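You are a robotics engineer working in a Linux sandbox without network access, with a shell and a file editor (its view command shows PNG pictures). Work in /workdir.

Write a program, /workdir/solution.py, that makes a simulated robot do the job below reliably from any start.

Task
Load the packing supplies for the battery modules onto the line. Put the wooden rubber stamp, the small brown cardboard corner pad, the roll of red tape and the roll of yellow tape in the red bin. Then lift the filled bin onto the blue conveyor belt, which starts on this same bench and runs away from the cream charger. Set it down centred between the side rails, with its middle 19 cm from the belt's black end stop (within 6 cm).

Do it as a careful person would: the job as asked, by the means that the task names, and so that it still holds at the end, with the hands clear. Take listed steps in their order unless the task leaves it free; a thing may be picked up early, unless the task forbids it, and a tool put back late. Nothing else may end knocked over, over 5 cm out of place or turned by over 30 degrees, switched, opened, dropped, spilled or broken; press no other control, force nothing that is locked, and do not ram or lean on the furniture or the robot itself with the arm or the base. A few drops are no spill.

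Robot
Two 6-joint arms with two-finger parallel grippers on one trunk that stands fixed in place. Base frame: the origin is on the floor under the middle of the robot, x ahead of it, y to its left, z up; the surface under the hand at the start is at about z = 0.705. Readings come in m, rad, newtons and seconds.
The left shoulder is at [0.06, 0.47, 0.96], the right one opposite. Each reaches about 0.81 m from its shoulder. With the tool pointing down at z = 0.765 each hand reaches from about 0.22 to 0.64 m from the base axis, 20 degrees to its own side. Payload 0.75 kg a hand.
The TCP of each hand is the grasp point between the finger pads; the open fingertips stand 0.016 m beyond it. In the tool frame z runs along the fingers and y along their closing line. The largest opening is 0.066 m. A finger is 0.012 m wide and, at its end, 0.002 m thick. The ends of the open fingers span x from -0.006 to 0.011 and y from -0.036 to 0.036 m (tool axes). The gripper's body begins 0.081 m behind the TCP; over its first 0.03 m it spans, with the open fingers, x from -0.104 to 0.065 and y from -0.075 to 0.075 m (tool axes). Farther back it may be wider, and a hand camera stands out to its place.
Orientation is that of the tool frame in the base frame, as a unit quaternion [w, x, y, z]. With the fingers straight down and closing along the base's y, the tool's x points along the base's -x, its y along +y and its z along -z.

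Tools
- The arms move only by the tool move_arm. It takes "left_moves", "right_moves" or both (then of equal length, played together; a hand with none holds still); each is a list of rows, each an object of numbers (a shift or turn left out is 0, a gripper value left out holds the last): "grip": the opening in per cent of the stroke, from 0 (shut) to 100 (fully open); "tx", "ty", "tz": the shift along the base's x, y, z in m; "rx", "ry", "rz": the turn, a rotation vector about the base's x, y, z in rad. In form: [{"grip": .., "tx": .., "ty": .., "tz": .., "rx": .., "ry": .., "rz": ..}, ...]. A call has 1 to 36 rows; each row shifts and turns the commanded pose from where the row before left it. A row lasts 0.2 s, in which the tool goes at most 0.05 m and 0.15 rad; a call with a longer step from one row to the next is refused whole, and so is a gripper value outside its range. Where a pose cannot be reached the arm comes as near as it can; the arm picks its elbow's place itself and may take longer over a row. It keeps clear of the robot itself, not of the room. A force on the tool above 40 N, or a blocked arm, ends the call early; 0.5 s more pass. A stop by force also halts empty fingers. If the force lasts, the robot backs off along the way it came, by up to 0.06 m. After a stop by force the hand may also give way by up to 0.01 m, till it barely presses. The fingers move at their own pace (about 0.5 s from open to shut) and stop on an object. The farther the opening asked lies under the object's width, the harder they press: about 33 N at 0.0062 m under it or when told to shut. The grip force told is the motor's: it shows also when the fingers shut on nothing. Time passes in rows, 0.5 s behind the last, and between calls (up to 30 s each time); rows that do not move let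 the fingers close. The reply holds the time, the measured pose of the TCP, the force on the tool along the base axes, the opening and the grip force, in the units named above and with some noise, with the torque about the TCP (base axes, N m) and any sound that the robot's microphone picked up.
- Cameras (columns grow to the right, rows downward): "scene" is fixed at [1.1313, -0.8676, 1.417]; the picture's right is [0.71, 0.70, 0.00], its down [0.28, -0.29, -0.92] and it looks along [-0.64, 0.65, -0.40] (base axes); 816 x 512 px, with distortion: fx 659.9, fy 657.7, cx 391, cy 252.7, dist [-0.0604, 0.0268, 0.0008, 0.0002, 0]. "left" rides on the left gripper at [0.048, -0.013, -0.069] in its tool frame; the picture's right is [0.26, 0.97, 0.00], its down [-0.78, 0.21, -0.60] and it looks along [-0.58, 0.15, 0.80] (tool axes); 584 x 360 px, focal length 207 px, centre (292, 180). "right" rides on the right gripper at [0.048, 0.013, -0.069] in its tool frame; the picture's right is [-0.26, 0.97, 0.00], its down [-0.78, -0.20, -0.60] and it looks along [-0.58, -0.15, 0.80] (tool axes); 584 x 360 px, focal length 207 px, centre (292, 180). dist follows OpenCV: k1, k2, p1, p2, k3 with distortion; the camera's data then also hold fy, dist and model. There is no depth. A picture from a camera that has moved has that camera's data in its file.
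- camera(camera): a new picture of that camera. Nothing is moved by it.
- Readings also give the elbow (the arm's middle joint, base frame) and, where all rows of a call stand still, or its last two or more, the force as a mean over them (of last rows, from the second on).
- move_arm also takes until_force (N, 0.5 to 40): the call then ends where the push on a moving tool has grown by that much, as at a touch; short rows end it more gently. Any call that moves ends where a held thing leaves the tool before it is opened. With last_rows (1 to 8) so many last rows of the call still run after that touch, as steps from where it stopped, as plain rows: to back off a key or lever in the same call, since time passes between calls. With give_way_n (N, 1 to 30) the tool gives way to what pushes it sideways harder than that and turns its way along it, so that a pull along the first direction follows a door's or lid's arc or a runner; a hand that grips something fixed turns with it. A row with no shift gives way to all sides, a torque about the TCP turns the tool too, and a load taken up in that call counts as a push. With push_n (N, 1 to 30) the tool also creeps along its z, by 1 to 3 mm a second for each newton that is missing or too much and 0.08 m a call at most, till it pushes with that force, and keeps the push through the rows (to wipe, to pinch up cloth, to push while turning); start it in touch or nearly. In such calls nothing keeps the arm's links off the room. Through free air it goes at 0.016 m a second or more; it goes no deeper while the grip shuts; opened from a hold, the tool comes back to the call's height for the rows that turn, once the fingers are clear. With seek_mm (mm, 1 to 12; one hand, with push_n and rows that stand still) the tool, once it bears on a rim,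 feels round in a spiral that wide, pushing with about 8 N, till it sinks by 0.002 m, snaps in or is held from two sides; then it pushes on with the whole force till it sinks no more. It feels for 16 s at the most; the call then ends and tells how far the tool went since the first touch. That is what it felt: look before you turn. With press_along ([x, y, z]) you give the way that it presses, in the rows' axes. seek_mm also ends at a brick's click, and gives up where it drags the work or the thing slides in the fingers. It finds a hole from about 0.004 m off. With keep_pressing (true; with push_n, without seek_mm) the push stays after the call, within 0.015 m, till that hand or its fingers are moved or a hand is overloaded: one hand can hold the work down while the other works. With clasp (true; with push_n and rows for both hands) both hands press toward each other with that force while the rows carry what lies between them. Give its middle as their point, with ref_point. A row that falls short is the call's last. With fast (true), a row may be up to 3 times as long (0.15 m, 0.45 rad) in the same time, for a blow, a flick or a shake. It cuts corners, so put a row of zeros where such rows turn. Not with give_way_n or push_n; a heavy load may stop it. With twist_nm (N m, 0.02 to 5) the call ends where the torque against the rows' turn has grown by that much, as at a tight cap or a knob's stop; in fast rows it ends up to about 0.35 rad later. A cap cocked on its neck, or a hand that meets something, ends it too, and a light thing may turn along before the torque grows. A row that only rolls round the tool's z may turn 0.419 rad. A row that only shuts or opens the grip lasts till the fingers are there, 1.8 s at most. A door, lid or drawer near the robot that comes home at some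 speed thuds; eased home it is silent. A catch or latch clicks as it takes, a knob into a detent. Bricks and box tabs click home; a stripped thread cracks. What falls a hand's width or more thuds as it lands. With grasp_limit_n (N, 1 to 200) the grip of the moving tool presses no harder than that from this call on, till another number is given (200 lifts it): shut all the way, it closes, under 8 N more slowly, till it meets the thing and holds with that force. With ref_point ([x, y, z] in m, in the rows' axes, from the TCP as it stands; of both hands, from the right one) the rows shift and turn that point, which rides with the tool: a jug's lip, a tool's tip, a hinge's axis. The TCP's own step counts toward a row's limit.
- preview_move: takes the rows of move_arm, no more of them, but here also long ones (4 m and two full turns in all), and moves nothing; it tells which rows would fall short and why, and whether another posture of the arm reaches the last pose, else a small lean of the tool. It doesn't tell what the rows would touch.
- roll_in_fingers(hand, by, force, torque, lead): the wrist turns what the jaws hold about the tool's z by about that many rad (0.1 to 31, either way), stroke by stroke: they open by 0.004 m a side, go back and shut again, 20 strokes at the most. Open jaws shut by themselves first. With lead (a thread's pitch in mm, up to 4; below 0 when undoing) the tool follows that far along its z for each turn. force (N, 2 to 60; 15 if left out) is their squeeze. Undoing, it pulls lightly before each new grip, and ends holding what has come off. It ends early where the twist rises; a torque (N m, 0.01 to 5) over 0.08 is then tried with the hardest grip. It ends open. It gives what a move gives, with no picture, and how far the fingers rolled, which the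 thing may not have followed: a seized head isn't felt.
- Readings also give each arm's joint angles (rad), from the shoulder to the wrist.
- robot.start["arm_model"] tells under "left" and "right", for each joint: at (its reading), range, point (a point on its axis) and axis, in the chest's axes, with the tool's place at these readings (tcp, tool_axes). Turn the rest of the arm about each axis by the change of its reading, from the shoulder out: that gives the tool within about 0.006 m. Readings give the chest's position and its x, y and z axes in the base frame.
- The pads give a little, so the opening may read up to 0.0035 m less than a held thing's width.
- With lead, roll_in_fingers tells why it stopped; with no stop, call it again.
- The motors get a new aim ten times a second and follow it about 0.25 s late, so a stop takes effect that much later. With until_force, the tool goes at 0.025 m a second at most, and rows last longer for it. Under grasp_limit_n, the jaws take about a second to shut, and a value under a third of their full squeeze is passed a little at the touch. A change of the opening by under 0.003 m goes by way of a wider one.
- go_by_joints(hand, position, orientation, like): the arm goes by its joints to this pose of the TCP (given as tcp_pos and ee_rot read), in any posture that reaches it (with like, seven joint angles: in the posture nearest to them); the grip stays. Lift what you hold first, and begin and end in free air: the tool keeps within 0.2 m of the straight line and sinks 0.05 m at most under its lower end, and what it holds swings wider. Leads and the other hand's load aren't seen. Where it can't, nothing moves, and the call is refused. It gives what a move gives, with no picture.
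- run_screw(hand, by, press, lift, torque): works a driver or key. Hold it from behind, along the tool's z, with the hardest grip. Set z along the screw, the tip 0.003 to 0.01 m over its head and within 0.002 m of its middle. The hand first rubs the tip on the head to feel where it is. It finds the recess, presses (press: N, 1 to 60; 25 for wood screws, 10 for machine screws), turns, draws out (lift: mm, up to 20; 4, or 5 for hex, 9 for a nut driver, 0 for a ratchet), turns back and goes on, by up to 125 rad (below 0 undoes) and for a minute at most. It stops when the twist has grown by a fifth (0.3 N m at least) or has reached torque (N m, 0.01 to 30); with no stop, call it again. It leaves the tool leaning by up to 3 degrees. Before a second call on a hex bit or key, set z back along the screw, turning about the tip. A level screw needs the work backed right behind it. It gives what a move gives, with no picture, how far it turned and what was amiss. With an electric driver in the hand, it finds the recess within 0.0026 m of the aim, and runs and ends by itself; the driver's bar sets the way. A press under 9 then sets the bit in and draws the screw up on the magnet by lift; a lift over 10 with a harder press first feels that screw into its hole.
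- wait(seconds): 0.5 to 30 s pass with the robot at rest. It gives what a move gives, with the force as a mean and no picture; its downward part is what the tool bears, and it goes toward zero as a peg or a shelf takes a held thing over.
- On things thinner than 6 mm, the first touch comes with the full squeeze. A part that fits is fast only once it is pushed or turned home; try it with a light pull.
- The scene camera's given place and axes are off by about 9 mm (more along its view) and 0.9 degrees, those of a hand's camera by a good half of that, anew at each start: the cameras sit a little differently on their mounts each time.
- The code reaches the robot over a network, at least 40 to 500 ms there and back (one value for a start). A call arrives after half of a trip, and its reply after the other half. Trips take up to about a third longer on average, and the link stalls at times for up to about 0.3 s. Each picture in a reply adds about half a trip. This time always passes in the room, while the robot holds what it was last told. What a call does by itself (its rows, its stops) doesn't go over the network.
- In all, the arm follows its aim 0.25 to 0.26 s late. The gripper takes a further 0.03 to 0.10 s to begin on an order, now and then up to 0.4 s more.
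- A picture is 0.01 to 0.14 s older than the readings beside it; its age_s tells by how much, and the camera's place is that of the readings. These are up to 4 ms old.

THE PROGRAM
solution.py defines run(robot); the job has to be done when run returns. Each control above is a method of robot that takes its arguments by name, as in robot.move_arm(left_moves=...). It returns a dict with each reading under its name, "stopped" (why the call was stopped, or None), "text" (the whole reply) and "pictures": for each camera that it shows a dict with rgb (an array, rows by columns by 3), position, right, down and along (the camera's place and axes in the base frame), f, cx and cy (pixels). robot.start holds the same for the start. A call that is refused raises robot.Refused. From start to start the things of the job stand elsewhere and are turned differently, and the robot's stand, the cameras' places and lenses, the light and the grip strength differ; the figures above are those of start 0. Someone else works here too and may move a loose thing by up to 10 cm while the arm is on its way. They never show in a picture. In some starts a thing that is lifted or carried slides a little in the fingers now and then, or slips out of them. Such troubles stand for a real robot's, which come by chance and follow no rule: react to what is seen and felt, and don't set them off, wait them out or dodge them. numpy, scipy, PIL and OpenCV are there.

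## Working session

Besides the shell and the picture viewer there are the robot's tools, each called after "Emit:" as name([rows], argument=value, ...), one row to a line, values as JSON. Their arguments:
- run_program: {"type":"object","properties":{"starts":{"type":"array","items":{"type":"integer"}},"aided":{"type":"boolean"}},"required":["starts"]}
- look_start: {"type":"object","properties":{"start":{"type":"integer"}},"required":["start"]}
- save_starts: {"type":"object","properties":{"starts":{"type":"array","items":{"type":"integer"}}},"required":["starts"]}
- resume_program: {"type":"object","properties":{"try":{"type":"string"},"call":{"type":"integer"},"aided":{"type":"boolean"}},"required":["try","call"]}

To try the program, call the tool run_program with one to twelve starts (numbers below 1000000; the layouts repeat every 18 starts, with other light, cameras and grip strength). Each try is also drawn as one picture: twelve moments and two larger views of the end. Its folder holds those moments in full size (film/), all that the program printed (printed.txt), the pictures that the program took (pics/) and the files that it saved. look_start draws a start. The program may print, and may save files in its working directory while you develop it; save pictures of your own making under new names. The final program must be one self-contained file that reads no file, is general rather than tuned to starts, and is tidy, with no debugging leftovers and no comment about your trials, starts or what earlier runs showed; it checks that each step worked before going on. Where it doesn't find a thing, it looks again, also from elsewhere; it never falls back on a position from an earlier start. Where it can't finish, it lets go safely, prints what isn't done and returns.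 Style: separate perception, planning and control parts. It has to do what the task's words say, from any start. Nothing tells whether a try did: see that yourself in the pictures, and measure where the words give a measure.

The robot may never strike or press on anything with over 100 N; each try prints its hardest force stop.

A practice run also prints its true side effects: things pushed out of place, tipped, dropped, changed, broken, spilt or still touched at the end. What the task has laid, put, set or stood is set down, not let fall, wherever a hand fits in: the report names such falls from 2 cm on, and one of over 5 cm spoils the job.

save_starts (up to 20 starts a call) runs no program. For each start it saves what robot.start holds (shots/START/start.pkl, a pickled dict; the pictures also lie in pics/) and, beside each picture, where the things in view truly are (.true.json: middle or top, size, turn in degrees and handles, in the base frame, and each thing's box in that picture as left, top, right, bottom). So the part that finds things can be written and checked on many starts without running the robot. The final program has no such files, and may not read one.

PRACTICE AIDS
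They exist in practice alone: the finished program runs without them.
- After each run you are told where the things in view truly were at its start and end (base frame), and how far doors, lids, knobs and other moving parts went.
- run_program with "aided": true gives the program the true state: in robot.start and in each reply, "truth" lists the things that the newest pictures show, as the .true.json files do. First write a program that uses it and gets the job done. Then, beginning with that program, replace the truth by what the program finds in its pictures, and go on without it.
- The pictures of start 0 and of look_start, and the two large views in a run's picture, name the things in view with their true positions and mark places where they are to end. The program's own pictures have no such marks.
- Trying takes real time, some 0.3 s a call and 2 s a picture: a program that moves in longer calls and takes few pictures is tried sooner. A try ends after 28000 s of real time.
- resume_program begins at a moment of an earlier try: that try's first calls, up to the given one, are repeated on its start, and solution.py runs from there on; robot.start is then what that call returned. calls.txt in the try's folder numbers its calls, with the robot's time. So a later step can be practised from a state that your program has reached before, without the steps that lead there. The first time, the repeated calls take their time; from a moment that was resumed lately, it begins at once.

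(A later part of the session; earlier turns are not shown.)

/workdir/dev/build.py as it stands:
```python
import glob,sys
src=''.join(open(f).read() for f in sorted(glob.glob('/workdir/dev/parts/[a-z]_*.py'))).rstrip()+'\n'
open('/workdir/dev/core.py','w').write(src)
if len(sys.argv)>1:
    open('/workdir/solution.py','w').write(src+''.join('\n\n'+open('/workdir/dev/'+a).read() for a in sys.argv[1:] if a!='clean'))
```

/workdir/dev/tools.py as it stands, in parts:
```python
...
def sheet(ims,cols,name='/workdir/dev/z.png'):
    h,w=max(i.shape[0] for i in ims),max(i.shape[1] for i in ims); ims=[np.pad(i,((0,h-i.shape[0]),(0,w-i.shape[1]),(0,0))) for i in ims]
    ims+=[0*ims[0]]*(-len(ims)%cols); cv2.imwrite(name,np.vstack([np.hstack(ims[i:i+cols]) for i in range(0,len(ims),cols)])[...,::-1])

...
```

View /workdir/dev/z.png

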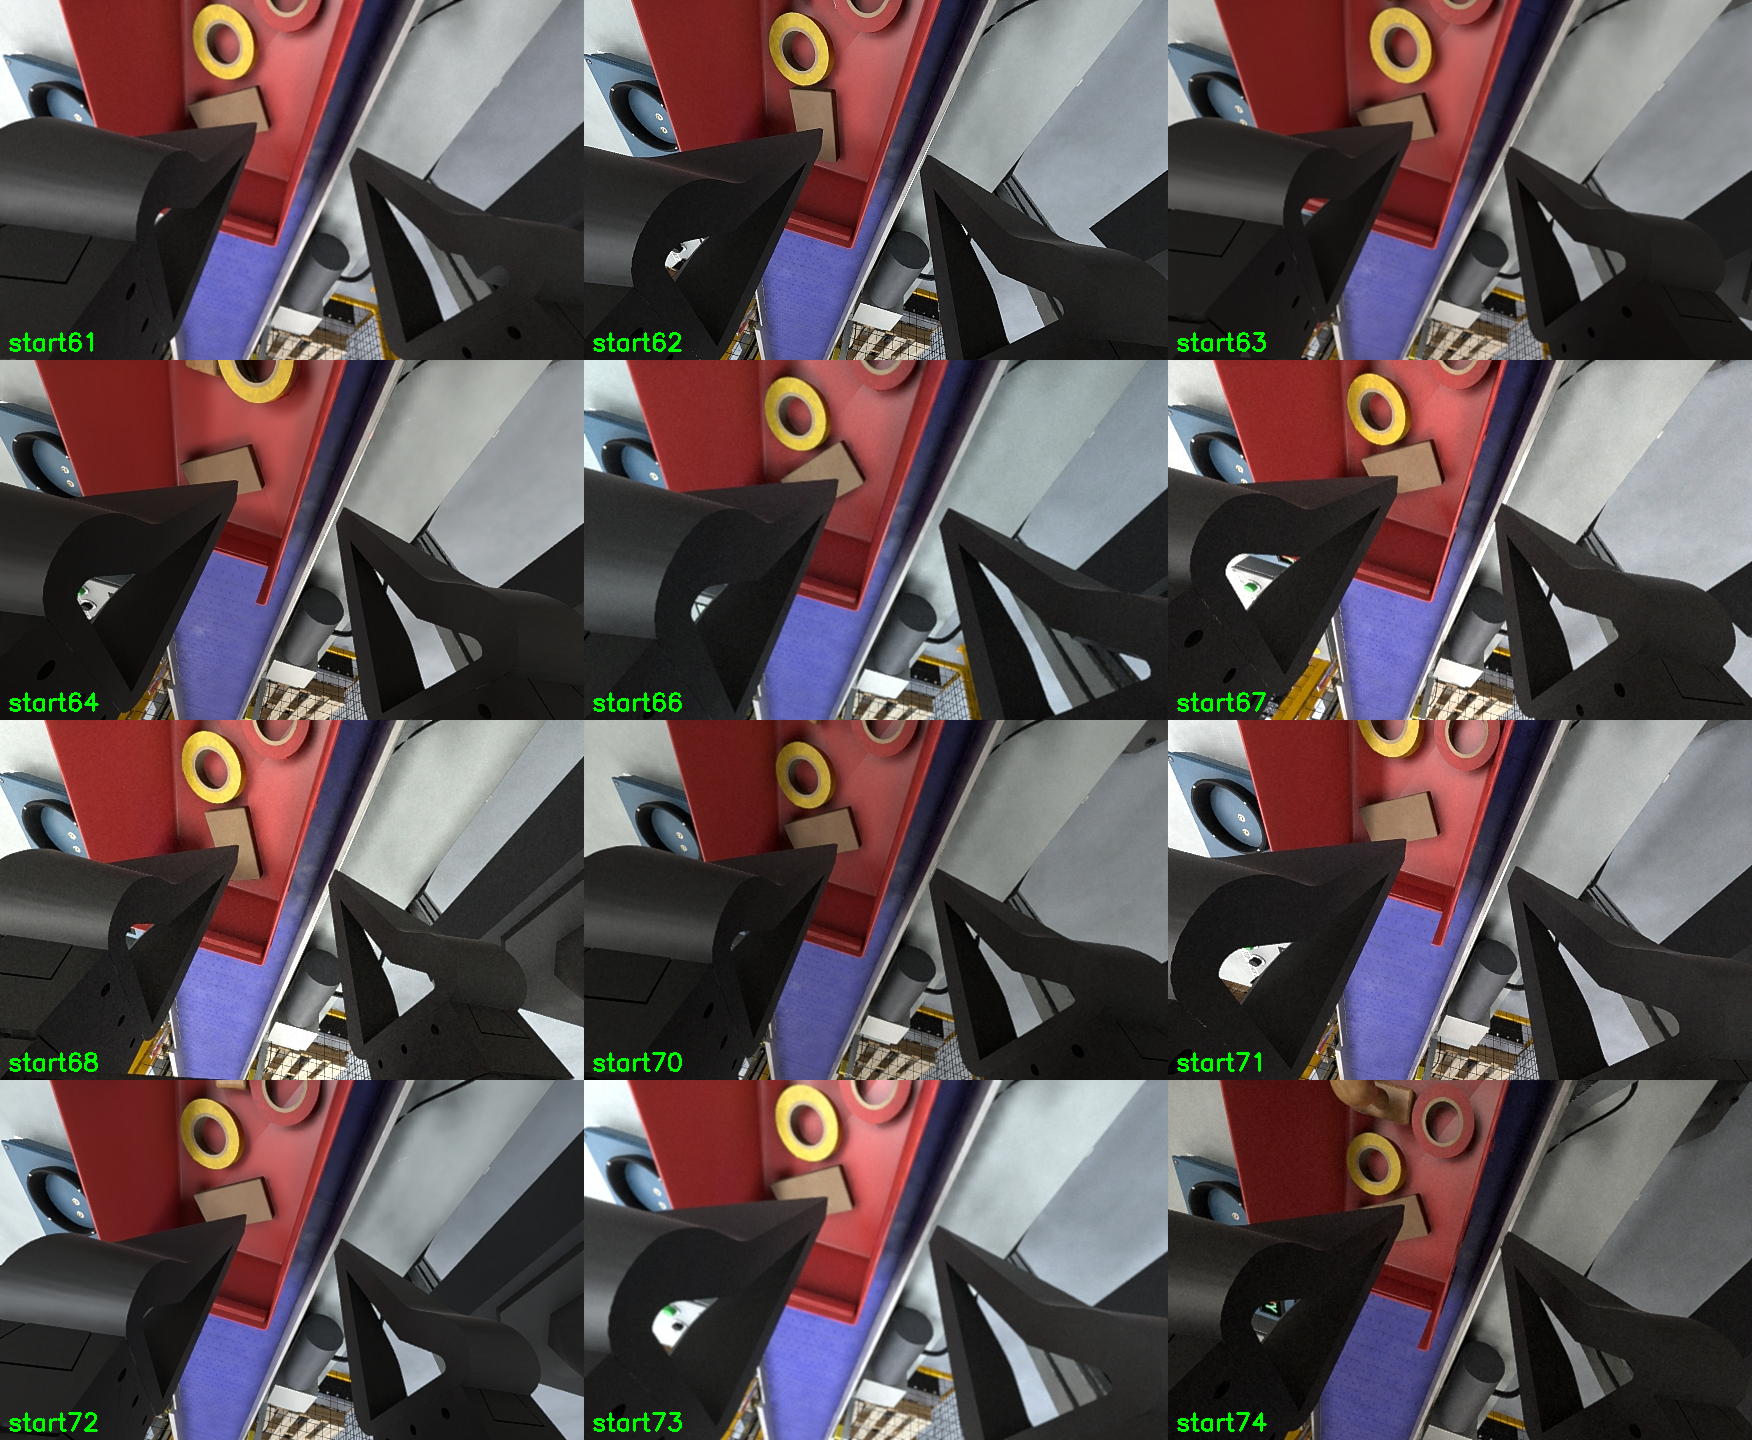

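```bash
cd /workdir/dev; cp ../solution.py clean_021.py; rm -rf parts_v8; cp -r parts parts_v8; python build.py harness.py
```

```text
(no output)
```

Emit:
run_program(starts=[75,76,77,78,79,80,81,82,84,85,86,88], aided=false)

```text
start 75: the program ran to its end; ended at 577 s after 214 calls; force stops 0; side effects: none; picture: runs/022_start75/film.png
truly, at the start (base frame, m): rubber stamp middle [0.376, -0.123, 0.81], turned 134.0 degrees; reject bin top [0.441, 0.116, 0.775], turned -72.0 degrees; insulating tape middle [0.459, -0.13, 0.78], turned 90.0 degrees; insulating tape middle [0.325, -0.333, 0.714], turned 11.0 degrees; cardboard corner pad middle [0.502, -0.233, 0.714], turned 180.0 degrees; reject bin middle [0.441, 0.116, 0.831], turned -72.0 degrees; conveyor loading spot top [0.515, 0.47, 0.76], turned 90.0 degrees; small wooden pallet middle [0.519, 0.04, 0.738], turned 90.0 degrees
truly, at the end (base frame, m): rubber stamp middle [0.555, 0.379, 0.803], turned -179.0 degrees; reject bin top [0.519, 0.466, 0.764], turned 0.0 degrees; insulating tape middle [0.554, 0.443, 0.773], turned 126.0 degrees; insulating tape middle [0.485, 0.394, 0.773], turned -86.0 degrees; cardboard corner pad middle [0.512, 0.512, 0.773], turned 136.0 degrees; reject bin middle [0.519, 0.466, 0.82], turned 0.0 degrees; conveyor loading spot top [0.515, 0.47, 0.76], turned 90.0 degrees; sprung contact pin middle [0.465, -0.37, 0.754], slid to -0.0 (shut 0.0, open 0.003)
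truly, parts that move: charger switch turns from -45 (shut) to 45 (open) degrees: -45 at the start, -45 to -45 on the way, -45 at the end; kitchen scale tare button slides from 0 (shut) to 2 (open) mm: -0 at the start, -0 to -0 on the way, -0 at the end; sprung contact pin slides from 0 (shut) to 3 (open) mm: -0 at the start, -0 to -0 on the way, -0 at the end
Setback: the yellow tape is not where it was.
calls 215 real 1217 s cpu 173

start 76: the program ran to its end; ended at 584 s after 231 calls; force stops 0; side effects: none; picture: runs/022_start76/film.png
truly, at the start (base frame, m): rubber stamp middle [0.362, 0.006, 0.81], turned -64.0 degrees; insulating tape middle [0.453, -0.13, 0.78], turned 90.0 degrees; insulating tape middle [0.302, -0.314, 0.714], turned -58.0 degrees; cardboard corner pad middle [0.449, -0.217, 0.714], turned 31.0 degrees; reject bin middle [0.544, 0.097, 0.831], turned -20.0 degrees; conveyor loading spot top [0.515, 0.47, 0.76], turned 90.0 degrees; small wooden pallet middle [0.513, 0.04, 0.738], turned 90.0 degrees
truly, at the end (base frame, m): rubber stamp middle [0.546, 0.378, 0.803], turned 0.0 degrees; reject bin top [0.521, 0.465, 0.764], turned 0.0 degrees; insulating tape middle [0.559, 0.442, 0.773], turned -177.0 degrees; insulating tape middle [0.488, 0.431, 0.773], turned 175.0 degrees; cardboard corner pad middle [0.524, 0.525, 0.773], turned -150.0 degrees; reject bin middle [0.521, 0.465, 0.82], turned 0.0 degrees; conveyor loading spot top [0.515, 0.47, 0.76], turned 90.0 degrees; sprung contact pin middle [0.465, -0.507, 0.754], slid to -0.0 (shut 0.0, open 0.003)
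truly, parts that move: charger switch turns from -45 (shut) to 45 (open) degrees: -45 at the start, -45 to -45 on the way, -45 at the end; sprung contact pin slides from 0 (shut) to 3 (open) mm: -0 at the start, -0 to -0 on the way, -0 at the end
calls 232 real 1244 s cpu 160

start 77: the program ran to its end; ended at 611 s after 243 calls; force stops 0; side effects: none; picture: runs/022_start77/film.png
truly, at the start (base frame, m): rubber stamp middle [0.398, -0.093, 0.81], turned 155.0 degrees; reject bin top [0.503, 0.068, 0.775], turned -107.0 degrees; insulating tape middle [0.496, -0.13, 0.78], turned 90.0 degrees; insulating tape middle [0.287, -0.253, 0.714], turned -90.0 degrees; cardboard corner pad middle [0.655, -0.277, 0.714], turned 23.0 degrees; reject bin middle [0.503, 0.068, 0.831], turned -107.0 degrees; conveyor loading spot top [0.465, 0.47, 0.76], turned 90.0 degrees; small wooden pallet middle [0.556, 0.04, 0.738], turned 90.0 degrees
truly, at the end (base frame, m): rubber stamp middle [0.501, 0.378, 0.803], turned 179.0 degrees; reject bin top [0.469, 0.466, 0.764], turned 0.0 degrees; insulating tape middle [0.503, 0.443, 0.773], turned -176.0 degrees; insulating tape middle [0.439, 0.406, 0.773], turned -119.0 degrees; cardboard corner pad middle [0.482, 0.528, 0.773], turned -151.0 degrees; reject bin middle [0.469, 0.466, 0.82], turned 0.0 degrees; conveyor loading spot top [0.465, 0.47, 0.76], turned 90.0 degrees; sprung contact pin middle [0.415, -0.37, 0.754], slid to -0.0 (shut 0.0, open 0.003); charger switch middle [0.525, -0.34, 0.769], turned to -45.0 degrees (shut -45.0, open 45.0)
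truly, parts that move: charger switch turns from -45 (shut) to 45 (open) degrees: -45 at the start, -45 to -45 on the way, -45 at the end; kitchen scale tare button slides from 0 (shut) to 2 (open) mm: -0 at the start, -0 to -0 on the way, -0 at the end; sprung contact pin slides from 0 (shut) to 3 (open) mm: -0 at the start, -0 to -0 on the way, -0 at the end
calls 244 real 1276 s cpu 147

start 78: the program ran to its end; ended at 532 s after 233 calls; force stops 0; side effects: none; picture: runs/022_start78/film.png
truly, at the start (base frame, m): rubber stamp middle [0.382, -0.102, 0.81], turned -69.0 degrees; reject bin top [0.441, 0.099, 0.775], turned 105.0 degrees; insulating tape middle [0.466, -0.13, 0.78], turned 90.0 degrees; insulating tape middle [0.303, -0.236, 0.714], turned -134.0 degrees; cardboard corner pad middle [0.57, -0.236, 0.714], turned -23.0 degrees; reject bin middle [0.441, 0.099, 0.831], turned 105.0 degrees; conveyor loading spot top [0.465, 0.47, 0.76], turned 90.0 degrees; small wooden pallet middle [0.526, 0.04, 0.738], turned 90.0 degrees
truly, at the end (base frame, m): rubber stamp middle [0.515, 0.4, 0.803], turned -60.0 degrees; reject bin top [0.47, 0.466, 0.764], turned -179.0 degrees; insulating tape middle [0.493, 0.472, 0.773], turned 103.0 degrees; insulating tape middle [0.437, 0.4, 0.773], turned 106.0 degrees; cardboard corner pad middle [0.483, 0.534, 0.773], turned -150.0 degrees; reject bin middle [0.47, 0.466, 0.82], turned -179.0 degrees; conveyor loading spot top [0.465, 0.47, 0.76], turned 90.0 degrees; charger switch middle [0.525, -0.34, 0.769], turned to -45.0 degrees (shut -45.0, open 45.0); rag middle [0.68, 0.39, 0.708], its own corners [[0.743, 0.327, 0.706], [0.744, 0.332, 0.708], [0.74, 0.332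, 0.709], [0.737, 0.328, 0.711]], 27% lying open
truly, parts that move: charger switch turns from -45 (shut) to 45 (open) degrees: -45 at the start, -45 to -45 on the way, -45 at the end; kitchen scale tare button slides from 0 (shut) to 2 (open) mm: -0 at the start, -0 to -0 on the way, -0 at the end
calls 234 real 1196 s cpu 150

start 79: the program ran to its end; ended at 532 s after 217 calls; force stops 0; side effects: none; picture: runs/022_start79/film.png
truly, at the start (base frame, m): rubber stamp middle [0.33, -0.128, 0.81], turned 15.0 degrees; reject bin top [0.413, 0.076, 0.775], turned -118.0 degrees; insulating tape middle [0.431, -0.13, 0.78], turned 90.0 degrees; insulating tape middle [0.308, -0.343, 0.714], turned 40.0 degrees; cardboard corner pad middle [0.423, -0.218, 0.714], turned -169.0 degrees; reject bin middle [0.413, 0.076, 0.831], turned -118.0 degrees; conveyor loading spot top [0.515, 0.47, 0.76], turned 90.0 degrees; small wooden pallet middle [0.491, 0.04, 0.738], turned 90.0 degrees
truly, at the end (base frame, m): rubber stamp middle [0.553, 0.37, 0.803], turned 59.0 degrees; reject bin top [0.519, 0.459, 0.764], turned -1.0 degrees; insulating tape middle [0.543, 0.445, 0.773], turned 105.0 degrees; insulating tape middle [0.481, 0.386, 0.773], turned -62.0 degrees; cardboard corner pad middle [0.529, 0.519, 0.773], turned 29.0 degrees; reject bin middle [0.519, 0.459, 0.82], turned -1.0 degrees; conveyor loading spot top [0.515, 0.47, 0.76], turned 90.0 degrees; charger switch middle [0.575, -0.34, 0.769], turned to -45.0 degrees (shut -45.0, open 45.0)
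truly, parts that move: charger switch turns from -45 (shut) to 45 (open) degrees: -45 at the start, -45 to -45 on the way, -45 at the end; sprung contact pin slides from 0 (shut) to 3 (open) mm: -0 at the start, -0 to -0 on the way, -0 at the end
Setback: the yellow tape is not where it was.
calls 218 real 1194 s cpu 170

start 80: the program ran to its end; ended at 565 s after 230 calls; force stops 0; side effects: none; picture: runs/022_start80/film.png
truly, at the start (base frame, m): rubber stamp middle [0.358, -0.081, 0.81], turned -140.0 degrees; reject bin top [0.467, 0.116, 0.775], turned -96.0 degrees; insulating tape middle [0.466, -0.08, 0.78], turned 90.0 degrees; insulating tape middle [0.311, -0.249, 0.714], turned 150.0 degrees; cardboard corner pad middle [0.601, -0.162, 0.714], turned -15.0 degrees; reject bin middle [0.467, 0.116, 0.831], turned -96.0 degrees; conveyor loading spot top [0.565, 0.52, 0.76], turned 90.0 degrees; small wooden pallet middle [0.526, 0.09, 0.738], turned 90.0 degrees
truly, at the end (base frame, m): rubber stamp middle [0.594, 0.421, 0.803], turned -134.0 degrees; reject bin top [0.57, 0.512, 0.764], turned -1.0 degrees; insulating tape middle [0.592, 0.497, 0.773], turned 148.0 degrees; insulating tape middle [0.535, 0.446, 0.773], turned 58.0 degrees; cardboard corner pad middle [0.572, 0.57, 0.773], turned 44.0 degrees; reject bin middle [0.57, 0.512, 0.82], turned -1.0 degrees
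truly, parts that move: charger switch turns from -45 (shut) to 45 (open) degrees: -45 at the start, -45 to -45 on the way, -45 at the end; sprung contact pin slides from 0 (shut) to 3 (open) mm: -0 at the start, -0 to -0 on the way, -0 at the end
calls 231 real 1262 s cpu 177

start 81: the program ran to its end; ended at 725 s after 260 calls; force stops 0; side effects: none; picture: runs/022_start81/film.png
truly, at the start (base frame, m): rubber stamp middle [0.34, -0.115, 0.81], turned 90.0 degrees; reject bin top [0.4, 0.08, 0.775], turned -180.0 degrees; insulating tape middle [0.43, -0.13, 0.78], turned 90.0 degrees; insulating tape middle [0.34, -0.22, 0.714], turned 90.0 degrees; cardboard corner pad middle [0.45, -0.23, 0.714], turned -180.0 degrees; reject bin middle [0.4, 0.08, 0.831], turned -180.0 degrees; conveyor loading spot top [0.565, 0.47, 0.76], turned 90.0 degrees; small wooden pallet middle [0.49, 0.04, 0.738], turned 90.0 degrees
truly, at the end (base frame, m): rubber stamp middle [0.603, 0.393, 0.803], turned 97.0 degrees; insulating tape middle [0.594, 0.458, 0.773], turned -174.0 degrees; cardboard corner pad middle [0.575, 0.525, 0.773], turned 0.0 degrees; reject bin middle [0.572, 0.458, 0.82], turned 180.0 degrees; sprung contact pin middle [0.515, -0.37, 0.754], slid to -0.0 (shut 0.0, open 0.003)
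truly, parts that move: charger switch turns from -45 (shut) to 45 (open) degrees: -45 at the start, -45 to -45 on the way, -45 at the end; sprung contact pin slides from 0 (shut) to 3 (open) mm: -0 at the start, -0 to -0 on the way, -0 at the end
Setback: the red bin has moved.
calls 261 real 1462 s cpu 175

start 82: the program ran to its end; ended at 514 s after 226 calls; force stops 0; side effects: none; picture: runs/022_start82/film.png
truly, at the start (base frame, m): rubber stamp middle [0.371, -0.123, 0.81], turned -119.0 degrees; reject bin top [0.438, 0.067, 0.775], turned 108.0 degrees; insulating tape middle [0.461, -0.13, 0.78], turned 90.0 degrees; insulating tape middle [0.347, -0.263, 0.714], turned -27.0 degrees; cardboard corner pad middle [0.542, -0.228, 0.714], turned 17.0 degrees; reject bin middle [0.438, 0.067, 0.831], turned 108.0 degrees; conveyor loading spot top [0.565, 0.47, 0.76], turned 90.0 degrees; small wooden pallet middle [0.521, 0.04, 0.738], turned 90.0 degrees
truly, at the end (base frame, m): rubber stamp middle [0.606, 0.398, 0.803], turned -91.0 degrees; reject bin top [0.568, 0.462, 0.764], turned -180.0 degrees; insulating tape middle [0.538, 0.406, 0.792], turned -29.0 degrees; cardboard corner pad middle [0.579, 0.521, 0.773], turned -150.0 degrees; reject bin middle [0.568, 0.462, 0.82], turned -180.0 degrees; sprung contact pin middle [0.515, -0.37, 0.754], slid to -0.0 (shut 0.0, open 0.003)
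truly, parts that move: charger switch turns from -45 (shut) to 45 (open) degrees: -45 at the start, -45 to -45 on the way, -45 at the end; sprung contact pin slides from 0 (shut) to 3 (open) mm: -0 at the start, -0 to -0 on the way, -0 at the end; kitchen scale tare button slides from 0 (shut) to 2 (open) mm: -0 at the start, -0 to -0 on the way, -0 at the end
calls 227 real 1102 s cpu 155

start 84: the program ran to its end; ended at 558 s after 237 calls; force stops 1, the hardest at 40 N; side effects: none; picture: runs/022_start84/film.png
truly, at the start (base frame, m): rubber stamp middle [0.388, -0.113, 0.81], turned 31.0 degrees; reject bin top [0.493, 0.121, 0.775], turned -73.0 degrees; insulating tape middle [0.471, -0.13, 0.78], turned 90.0 degrees; insulating tape middle [0.286, -0.237, 0.714], turned -47.0 degrees; cardboard corner pad middle [0.555, -0.229, 0.714], turned -16.0 degrees; reject bin middle [0.493, 0.121, 0.831], turned -73.0 degrees; conveyor loading spot top [0.515, 0.47, 0.76], turned 90.0 degrees; small wooden pallet middle [0.531, 0.04, 0.738], turned 90.0 degrees
truly, at the end (base frame, m): rubber stamp middle [0.554, 0.383, 0.803], turned 60.0 degrees; reject bin top [0.519, 0.468, 0.764], turned -1.0 degrees; insulating tape middle [0.555, 0.465, 0.773], turned 133.0 degrees; insulating tape middle [0.482, 0.396, 0.773], turned 173.0 degrees; cardboard corner pad middle [0.518, 0.516, 0.773], turned -151.0 degrees; reject bin middle [0.519, 0.468, 0.82], turned -1.0 degrees; conveyor loading spot top [0.515, 0.47, 0.76], turned 90.0 degrees
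truly, parts that move: charger switch turns from -45 (shut) to 45 (open) degrees: -45 at the start, -45 to -45 on the way, -45 at the end; sprung contact pin slides from 0 (shut) to 3 (open) mm: -0 at the start, -0 to -0 on the way, -0 at the end; kitchen scale tare button slides from 0 (shut) to 2 (open) mm: -0 at the start, -0 to -0 on the way, -0 at the end
Setback: the rubber stamp is not where it was.
Setback: the right arm was stopped in row 1 (right hand): the force on the tool passed its limit at 40 N (the readings are from after the stop); the commanded pose is now the measured one.
calls 238 real 1185 s cpu 151

start 85: the program ran to its end; ended at 599 s after 225 calls; force stops 0; side effects: none; picture: runs/022_start85/film.png
truly, at the start (base frame, m): rubber stamp middle [0.404, -0.083, 0.81], turned 81.0 degrees; reject bin top [0.519, 0.152, 0.775], turned -54.0 degrees; insulating tape middle [0.516, -0.08, 0.78], turned 90.0 degrees; insulating tape middle [0.402, -0.22, 0.714], turned 94.0 degrees; cardboard corner pad middle [0.559, -0.171, 0.714], turned 98.0 degrees; reject bin middle [0.519, 0.152, 0.831], turned -54.0 degrees; conveyor loading spot top [0.615, 0.52, 0.76], turned 90.0 degrees
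truly, at the end (base frame, m): rubber stamp middle [0.642, 0.431, 0.803], turned 104.0 degrees; insulating tape middle [0.643, 0.503, 0.773], turned 77.0 degrees; cardboard corner pad middle [0.627, 0.565, 0.773], turned -137.0 degrees; reject bin middle [0.618, 0.519, 0.82], turned 0.0 degrees
truly, parts that move: charger switch turns from -45 (shut) to 45 (open) degrees: -45 at the start, -45 to -45 on the way, -45 at the end; sprung contact pin slides from 0 (shut) to 3 (open) mm: -0 at the start, -0 to -0 on the way, -0 at the end
calls 226 real 1252 s cpu 154

start 86: the program ran to its end; ended at 616 s after 248 calls; force stops 0; side effects: none; picture: runs/022_start86/film.png
truly, at the start (base frame, m): rubber stamp middle [0.307, -0.13, 0.81], turned -169.0 degrees; reject bin top [0.399, 0.042, 0.775], turned -85.0 degrees; insulating tape middle [0.389, -0.13, 0.78], turned 90.0 degrees; insulating tape middle [0.268, -0.339, 0.714], turned -50.0 degrees; cardboard corner pad middle [0.417, -0.233, 0.714], turned -161.0 degrees; reject bin middle [0.399, 0.042, 0.831], turned -85.0 degrees; conveyor loading spot top [0.465, 0.47, 0.76], turned 90.0 degrees; small wooden pallet middle [0.449, 0.04, 0.738], turned 90.0 degrees; charger switch middle [0.525, -0.34, 0.769], turned to -45.0 degrees (shut -45.0, open 45.0)
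truly, at the end (base frame, m): rubber stamp middle [0.51, 0.378, 0.803], turned -120.0 degrees; reject bin top [0.473, 0.459, 0.764], turned 1.0 degrees; insulating tape middle [0.486, 0.434, 0.773], turned 139.0 degrees; insulating tape middle [0.435, 0.387, 0.773], turned -146.0 degrees; cardboard corner pad middle [0.472, 0.508, 0.773], turned 30.0 degrees; reject bin middle [0.473, 0.459, 0.82], turned 1.0 degrees; conveyor loading spot top [0.465, 0.47, 0.76], turned 90.0 degrees; charger switch middle [0.525, -0.34, 0.769], turned to -45.0 degrees (shut -45.0, open 45.0)
truly, parts that move: charger switch turns from -45 (shut) to 45 (open) degrees: -45 at the start, -45 to -45 on the way, -45 at the end; sprung contact pin slides from 0 (shut) to 3 (open) mm: -0 at the start, -0 to -0 on the way, -0 at the end; kitchen scale tare button slides from 0 (shut) to 2 (open) mm: -0 at the start, -0 to -0 on the way, -0 at the end
Setback: the corner pad has moved.
calls 249 real 1428 s cpu 232

start 88: the program ran to its end; ended at 619 s after 258 calls; force stops 0; side effects: none; picture: runs/022_start88/film.png
truly, at the start (base frame, m): rubber stamp middle [0.41, -0.136, 0.81], turned 26.0 degrees; reject bin top [0.473, 0.11, 0.775], turned -156.0 degrees; insulating tape middle [0.499, -0.13, 0.78], turned 90.0 degrees; insulating tape middle [0.437, -0.315, 0.714], turned 72.0 degrees; cardboard corner pad middle [0.428, -0.218, 0.714], turned -173.0 degrees; reject bin middle [0.473, 0.11, 0.831], turned -156.0 degrees; conveyor loading spot top [0.665, 0.47, 0.76], turned 90.0 degrees; small wooden pallet middle [0.559, 0.04, 0.738], turned 90.0 degrees
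truly, at the end (base frame, m): rubber stamp middle [0.707, 0.381, 0.803], turned 75.0 degrees; insulating tape middle [0.693, 0.457, 0.773], turned 176.0 degrees; cardboard corner pad middle [0.682, 0.527, 0.773], turned 31.0 degrees; reject bin middle [0.67, 0.467, 0.82], turned 1.0 degrees
truly, parts that move: sprung contact pin slides from 0 (shut) to 3 (open) mm: -0 at the start, -0 to -0 on the way, -0 at the end; charger switch turns from -45 (shut) to 45 (open) degrees: -45 at the start, -45 to -45 on the way, -45 at the end
calls 259 real 1278 s cpu 166
```

```bash
cd /workdir/dev; cp /workdir/dev/clean_021.py /workdir/solution.py; wc -l /workdir/solution.py; ls; ls /workdir/runs | tail -30
```

```text
1878 /workdir/solution.py
a.py
b.py
bad.py
brief.py
build.py
c.py
clean_021.py
col.py
core.py
core_before.py
d.py
drops.py
e.py
e1.py
e2.py
e3.py
ends.py
exp1.py
f.py
fing.py
g.py
h.py
harness.py
i.py
lay.py
m0.png
m1.png
m2.png
mkresume.py
mksnap.py
moves.py
o1.txt
o2.txt
parts
parts_v1
parts_v2
parts_v3
parts_v4
parts_v5
parts_v6
parts_v7
parts_v8
poses.pkl
replay.py
resume.py
rp.py
s5.txt
s5n1.txt
s5n2.txt
s6.txt
s_new.txt
s_new2.txt
s_new3.txt
s_new4.txt
s_old.txt
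st16.pkl
sub.py
summ.py
t1.py
t10.py
t11.py
t12.py
t13.py
t14.py
t15.py
t16.py
t17.py
t18.pkl
t18.py
t19.py
t2.py
t20.py
t21.py
t22.py
t23.py
t24.py
t25.py
t26.py
t27.py
t28.py
t3.py
t30.py
t31.py
t32.py
t33.py
t33.txt
t34.py
t35.py
t36.py
t4.py
t5.py
t6.py
t7.py
t8.py
t9.py
tab.py
tidy1.py
tools.py
util.py
v1_first_full.py
vis.py
z.png
z.py
z2.png
020_start58
020_start59
020_start60
020_start65
020_start83
020_start87
021_start61
021_start62
021_start63
021_start64
021_start66
021_start67
021_start68
021_start70
021_start71
021_start72
021_start73
021_start74
022_start75
022_start76
022_start77
022_start78
022_start79
022_start80
022_start81
022_start82
022_start84
022_start85
022_start86
022_start88
```

```bash
cd /workdir; ls runs/022_start84; cat runs/022_start84/printed.txt | head -80; tail -c 6000 runs/022_start84/trace.txt | head -5; cat dev/ends.py
```

```text
calls.txt
film
film.png
log.pkl
pics
printed.txt
snap.pkl
solution.py
trace.txt
Setback: the rubber stamp is not where it was.
Setback: the right arm was stopped in row 1 (right hand): the force on the tool passed its limit at 40 N (the readings are from after the stop); the commanded pose is now the measured one.
calls 238 real 1185 s cpu 151
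0.142,0.793,32.4,-0.0337,-0.023) err (0.4,0.3,0.2) (-0.2,0.2,0.2) F (3,3,5)
   [169] descend right (0.494,-0.142,0.793,32.4,-0.0337,-0.023) err (0.4,0.3,0.2) (-0.2,0.2,0.2) F (3,3,5)
   [170] grip right 0.000 -> 0.0137 24 N
  place yellow tape right cost 8.5 gap 15 (0.370,-0.055,0.771)
   [172] travel right (0.391,-0.0688,0.842,46.5,-0.0543,0.113) err (-0.1,-2.9,0.2) (-0.0,-0.2,0.3) F (14,17,-5)
"""sheet of the last hand pictures over the set-down bin"""
import sys,glob,cv2,numpy as np
from tools import sheet
ims=[]
for a in sys.argv[1:]:
  for d in sorted(glob.glob(f'/workdir/runs/{a}*')):
    L=sorted(glob.glob(d+'/pics/*_left.png')); im=cv2.imread(L[-2])[...,::-1].copy()
    cv2.putText(im,d.split('_')[-1],(8,350),0,0.8,(0,255,0),2); ims.append(im)
sheet(ims,3)
```

```bash
cd /workdir; grep -n -i -B12 -A14 "stopped in row" runs/022_start84/trace.txt | cut -c1-220 | head -90; cd dev; export OMP_NUM_THREADS=1; python ends.py 022
```

```text
186-   [169] approach right (0.494,-0.142,0.793,32.4,-0.0337,-0.023) err (0.4,0.3,0.2) (-0.2,0.2,0.2) F (3,3,5)
187-   [169] descend right (0.494,-0.142,0.793,32.4,-0.0337,-0.023) err (0.4,0.3,0.2) (-0.2,0.2,0.2) F (3,3,5)
188-   [170] grip right 0.000 -> 0.0137 24 N
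189-  place yellow tape right cost 8.5 gap 15 (0.370,-0.055,0.771)
190-   [172] travel right (0.391,-0.0688,0.842,46.5,-0.0543,0.113) err (-0.1,-2.9,0.2) (-0.0,-0.2,0.3) F (14,17,-5)
191-   [173] look scene red bin: bin pal con cha sta red
192-   [174] look right : bin pal
193-  place yellow tape right cost 8.1 gap 15 (0.370,-0.055,0.771)
194-   [176] approach right (0.39,-0.0687,0.807,46.4,-0.0659,0.102) err (1.3,2.1,0.5) (0.2,-0.2,0.0) F (-11,-15,2)
195-   [177] approach right (0.39,-0.0687,0.79,46.4,-0.0659,0.102) err (-0.3,0.8,6.7) (0.2,-0.1,0.3) F (6,7,16)
196-   [178] descend right (0.39,-0.0687,0.79,46.4,-0.0659,0.102) err (0.4,1.6,6.7) (0.5,-0.3,-0.2) F (-7,-6,18)
197-   [179] STOP time: 439.6 | left_tcp_pos: [0.3791, 0.4268, 1.0381] | left_ee_rot: [0.009, 0.015, 1.0, -0.018] | left_ft_force: [0.3, 1.1, 0.3] | left_mean force: [4.31, -0.51, -0.43] | left_moment: [-0.07, 0.12, 0.01
198:PRINT Setback: the right arm was stopped in row 1 (right hand): the force on the tool passed its limit at 40 N (the readings are from after the stop); the commanded pose is now the measured one.
199-   [180] grip right 0.036 -> 0.0392 0 N
200-   [182] look scene yellow tape: bin pal con cha sta red yel
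201-   [183] travel right (0.372,-0.0554,1,53.1,0,0) err (-0.4,-0.0,-0.2) (-0.1,0.2,0.2) F (13,15,2)
202-   [184] grip right 0.066 -> 0.0659 0 N
203-   [185] look right yellow tape: bin pal con pad yel
204-  pick yellow tape left cost 4.9 gap 15 (-24,-6,22)
205-  pick yellow tape left cost 4.9 gap 15 (-24,-6,22)
206-   [186] travel right (0.23,-0.51,1,-60,0,0) err (1.9,1.9,1.4) (-0.5,0.1,0.2) F (10,-1,4)
207-   [187] travel left (0.352,-0.0653,0.882,-59.4,0.0762,-20) err (1.4,-3.3,-3.3) (0.4,0.4,0.1) F (2,-4,6)
208-   [188] grip left 0.036 -> 0.0355 0 N
209-   [189] look left yellow tape: pal cha yel
210-  pick yellow tape left cost 4.5 gap 15 (-24,-6,22)
211-   [190] approach left (0.353,-0.0655,0.828,-59.1,0.122,-20) err (2.4,1.6,-0.1) (0.3,-0.4,-0.2) F (2,-4,6)
212-   [191] look left yellow tape: pal cha yel
```

View /workdir/dev/z.png

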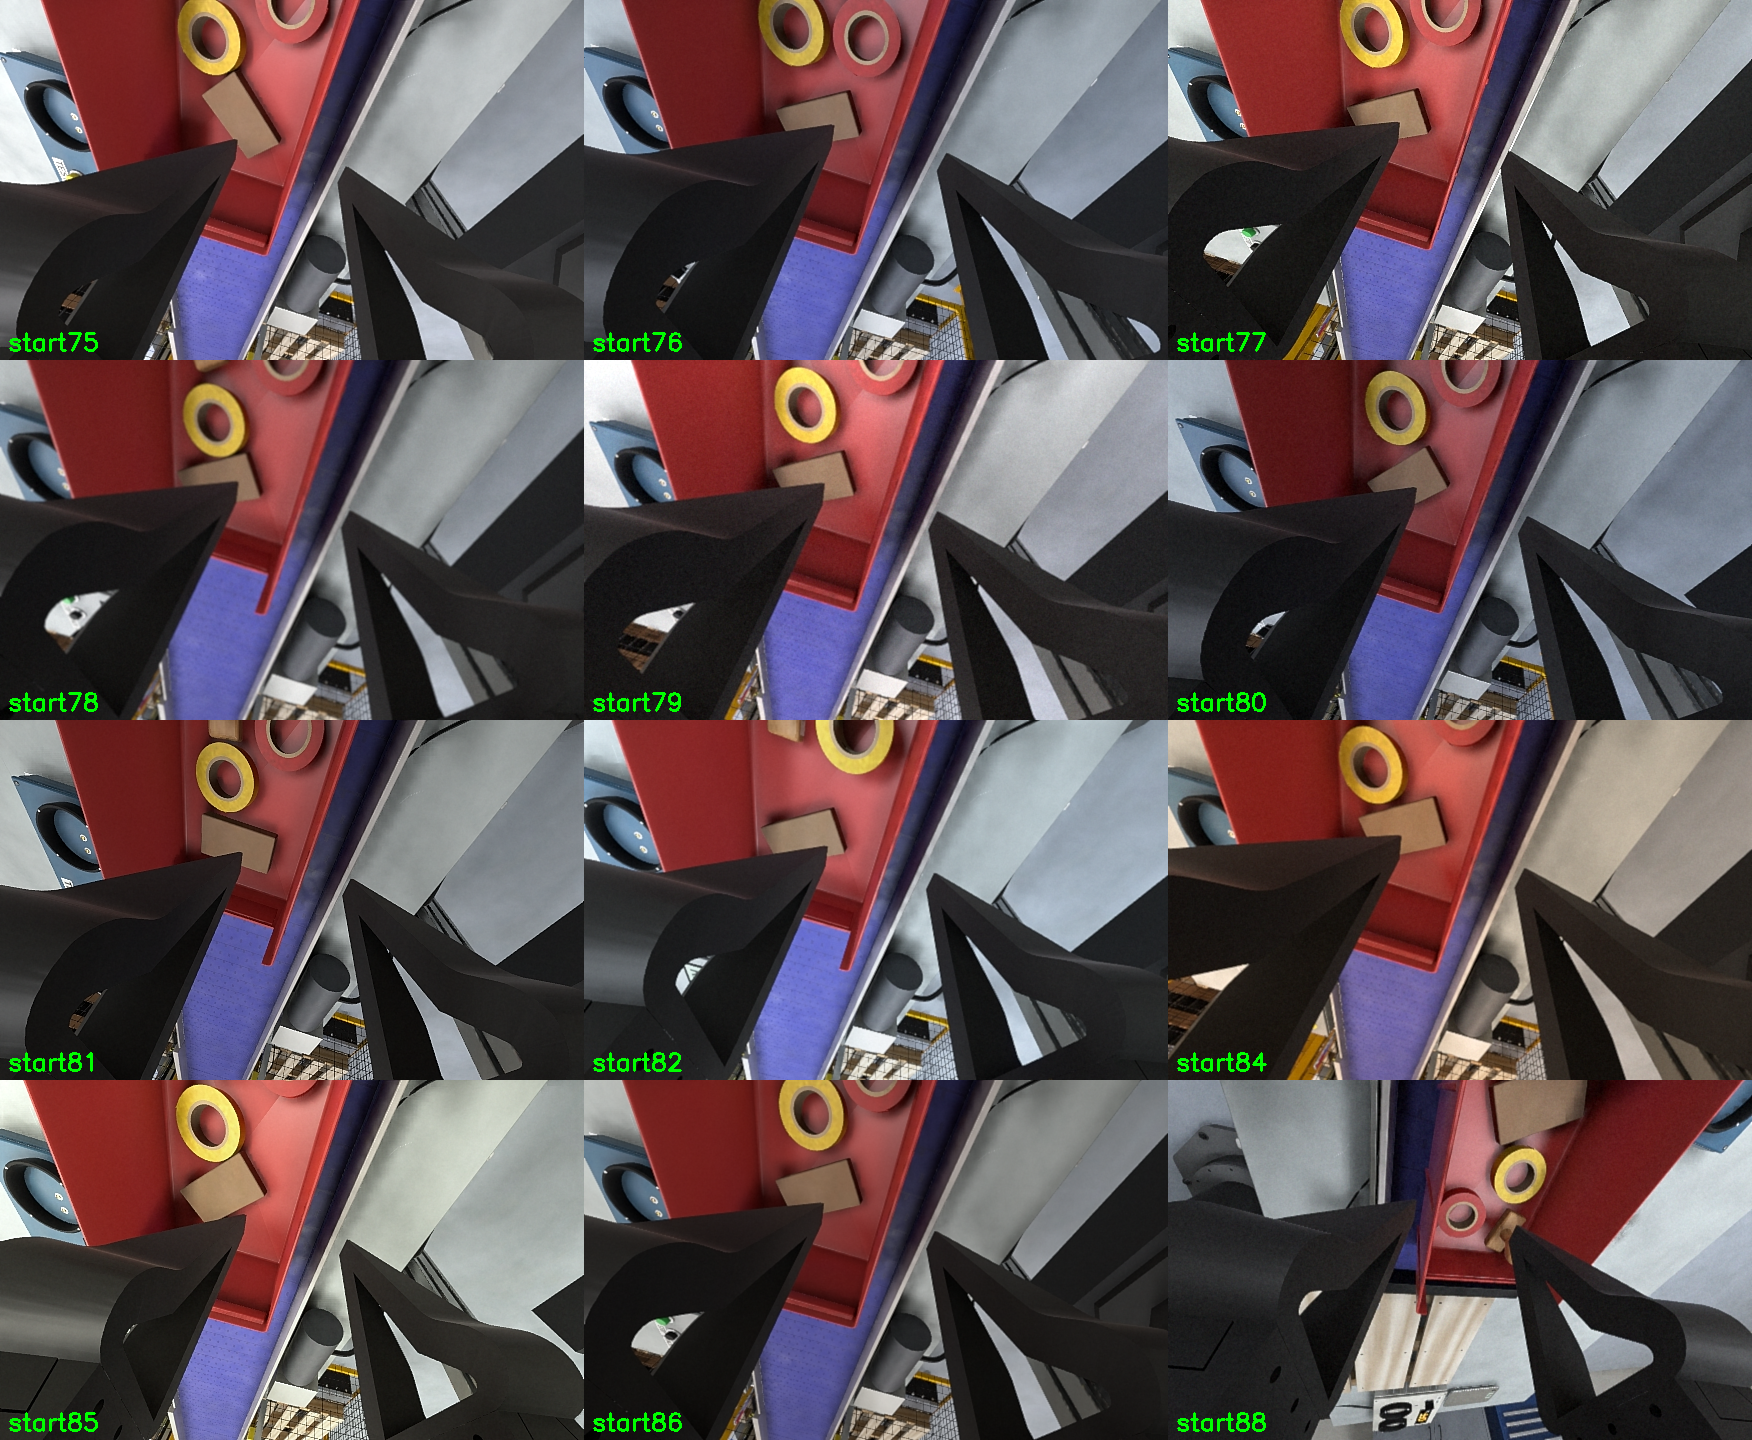

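```bash
cd /workdir/dev; export OMP_NUM_THREADS=1; grep -n "place \|PRINT" ../runs/022_start82/trace.txt | cut -c1-160 | tail -30; python - <<'E'
import glob,cv2
from tools import sheet
d='/workdir/runs/022_start82'
L=sorted(glob.glob(d+'/pics/*_left.png'))+sorted(glob.glob(d+'/pics/*_right.png'))
L=sorted(L)[-12:]
ims=[]
for p in L:
    im=cv2.imread(p)[...,::-1].copy(); cv2.putText(im,p.split('/')[-1],(8,350),0,0.8,(0,255,0),2); ims.append(im)
sheet(ims,3)
E
```

```text
67:  place rubber stamp left cost 3.6 gap 12 (0.392,0.111,0.775)
71:  place rubber stamp left cost 3.5 gap 10 (0.388,0.113,0.774)
91:  place corner pad right cost 4.7 gap 13 (0.353,-0.041,0.770)
95:  place corner pad right cost 4.3 gap 13 (0.352,-0.041,0.770)
115:  place corner pad left cost 1.0 gap 14 (0.509,0.138,0.775)
119:  place corner pad left cost 0.5 gap 14 (0.510,0.136,0.775)
138:  place red tape right cost 5.3 gap 12 (0.353,-0.001,0.770)
142:  place red tape right cost 4.9 gap 12 (0.353,-0.001,0.770)
161:  place red tape left cost 1.6 gap 13 (0.389,0.174,0.776)
165:  place red tape left cost 1.2 gap 13 (0.391,0.172,0.776)
184:  place yellow tape right cost 12.5 gap 12 (0.354,-0.021,0.770)
188:  place yellow tape right cost 12.1 gap 12 (0.354,-0.021,0.770)
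207:  place yellow tape left cost 9.1 gap 14 (0.393,0.179,0.795)
211:  place yellow tape left cost 8.7 gap 14 (0.396,0.178,0.795)
```

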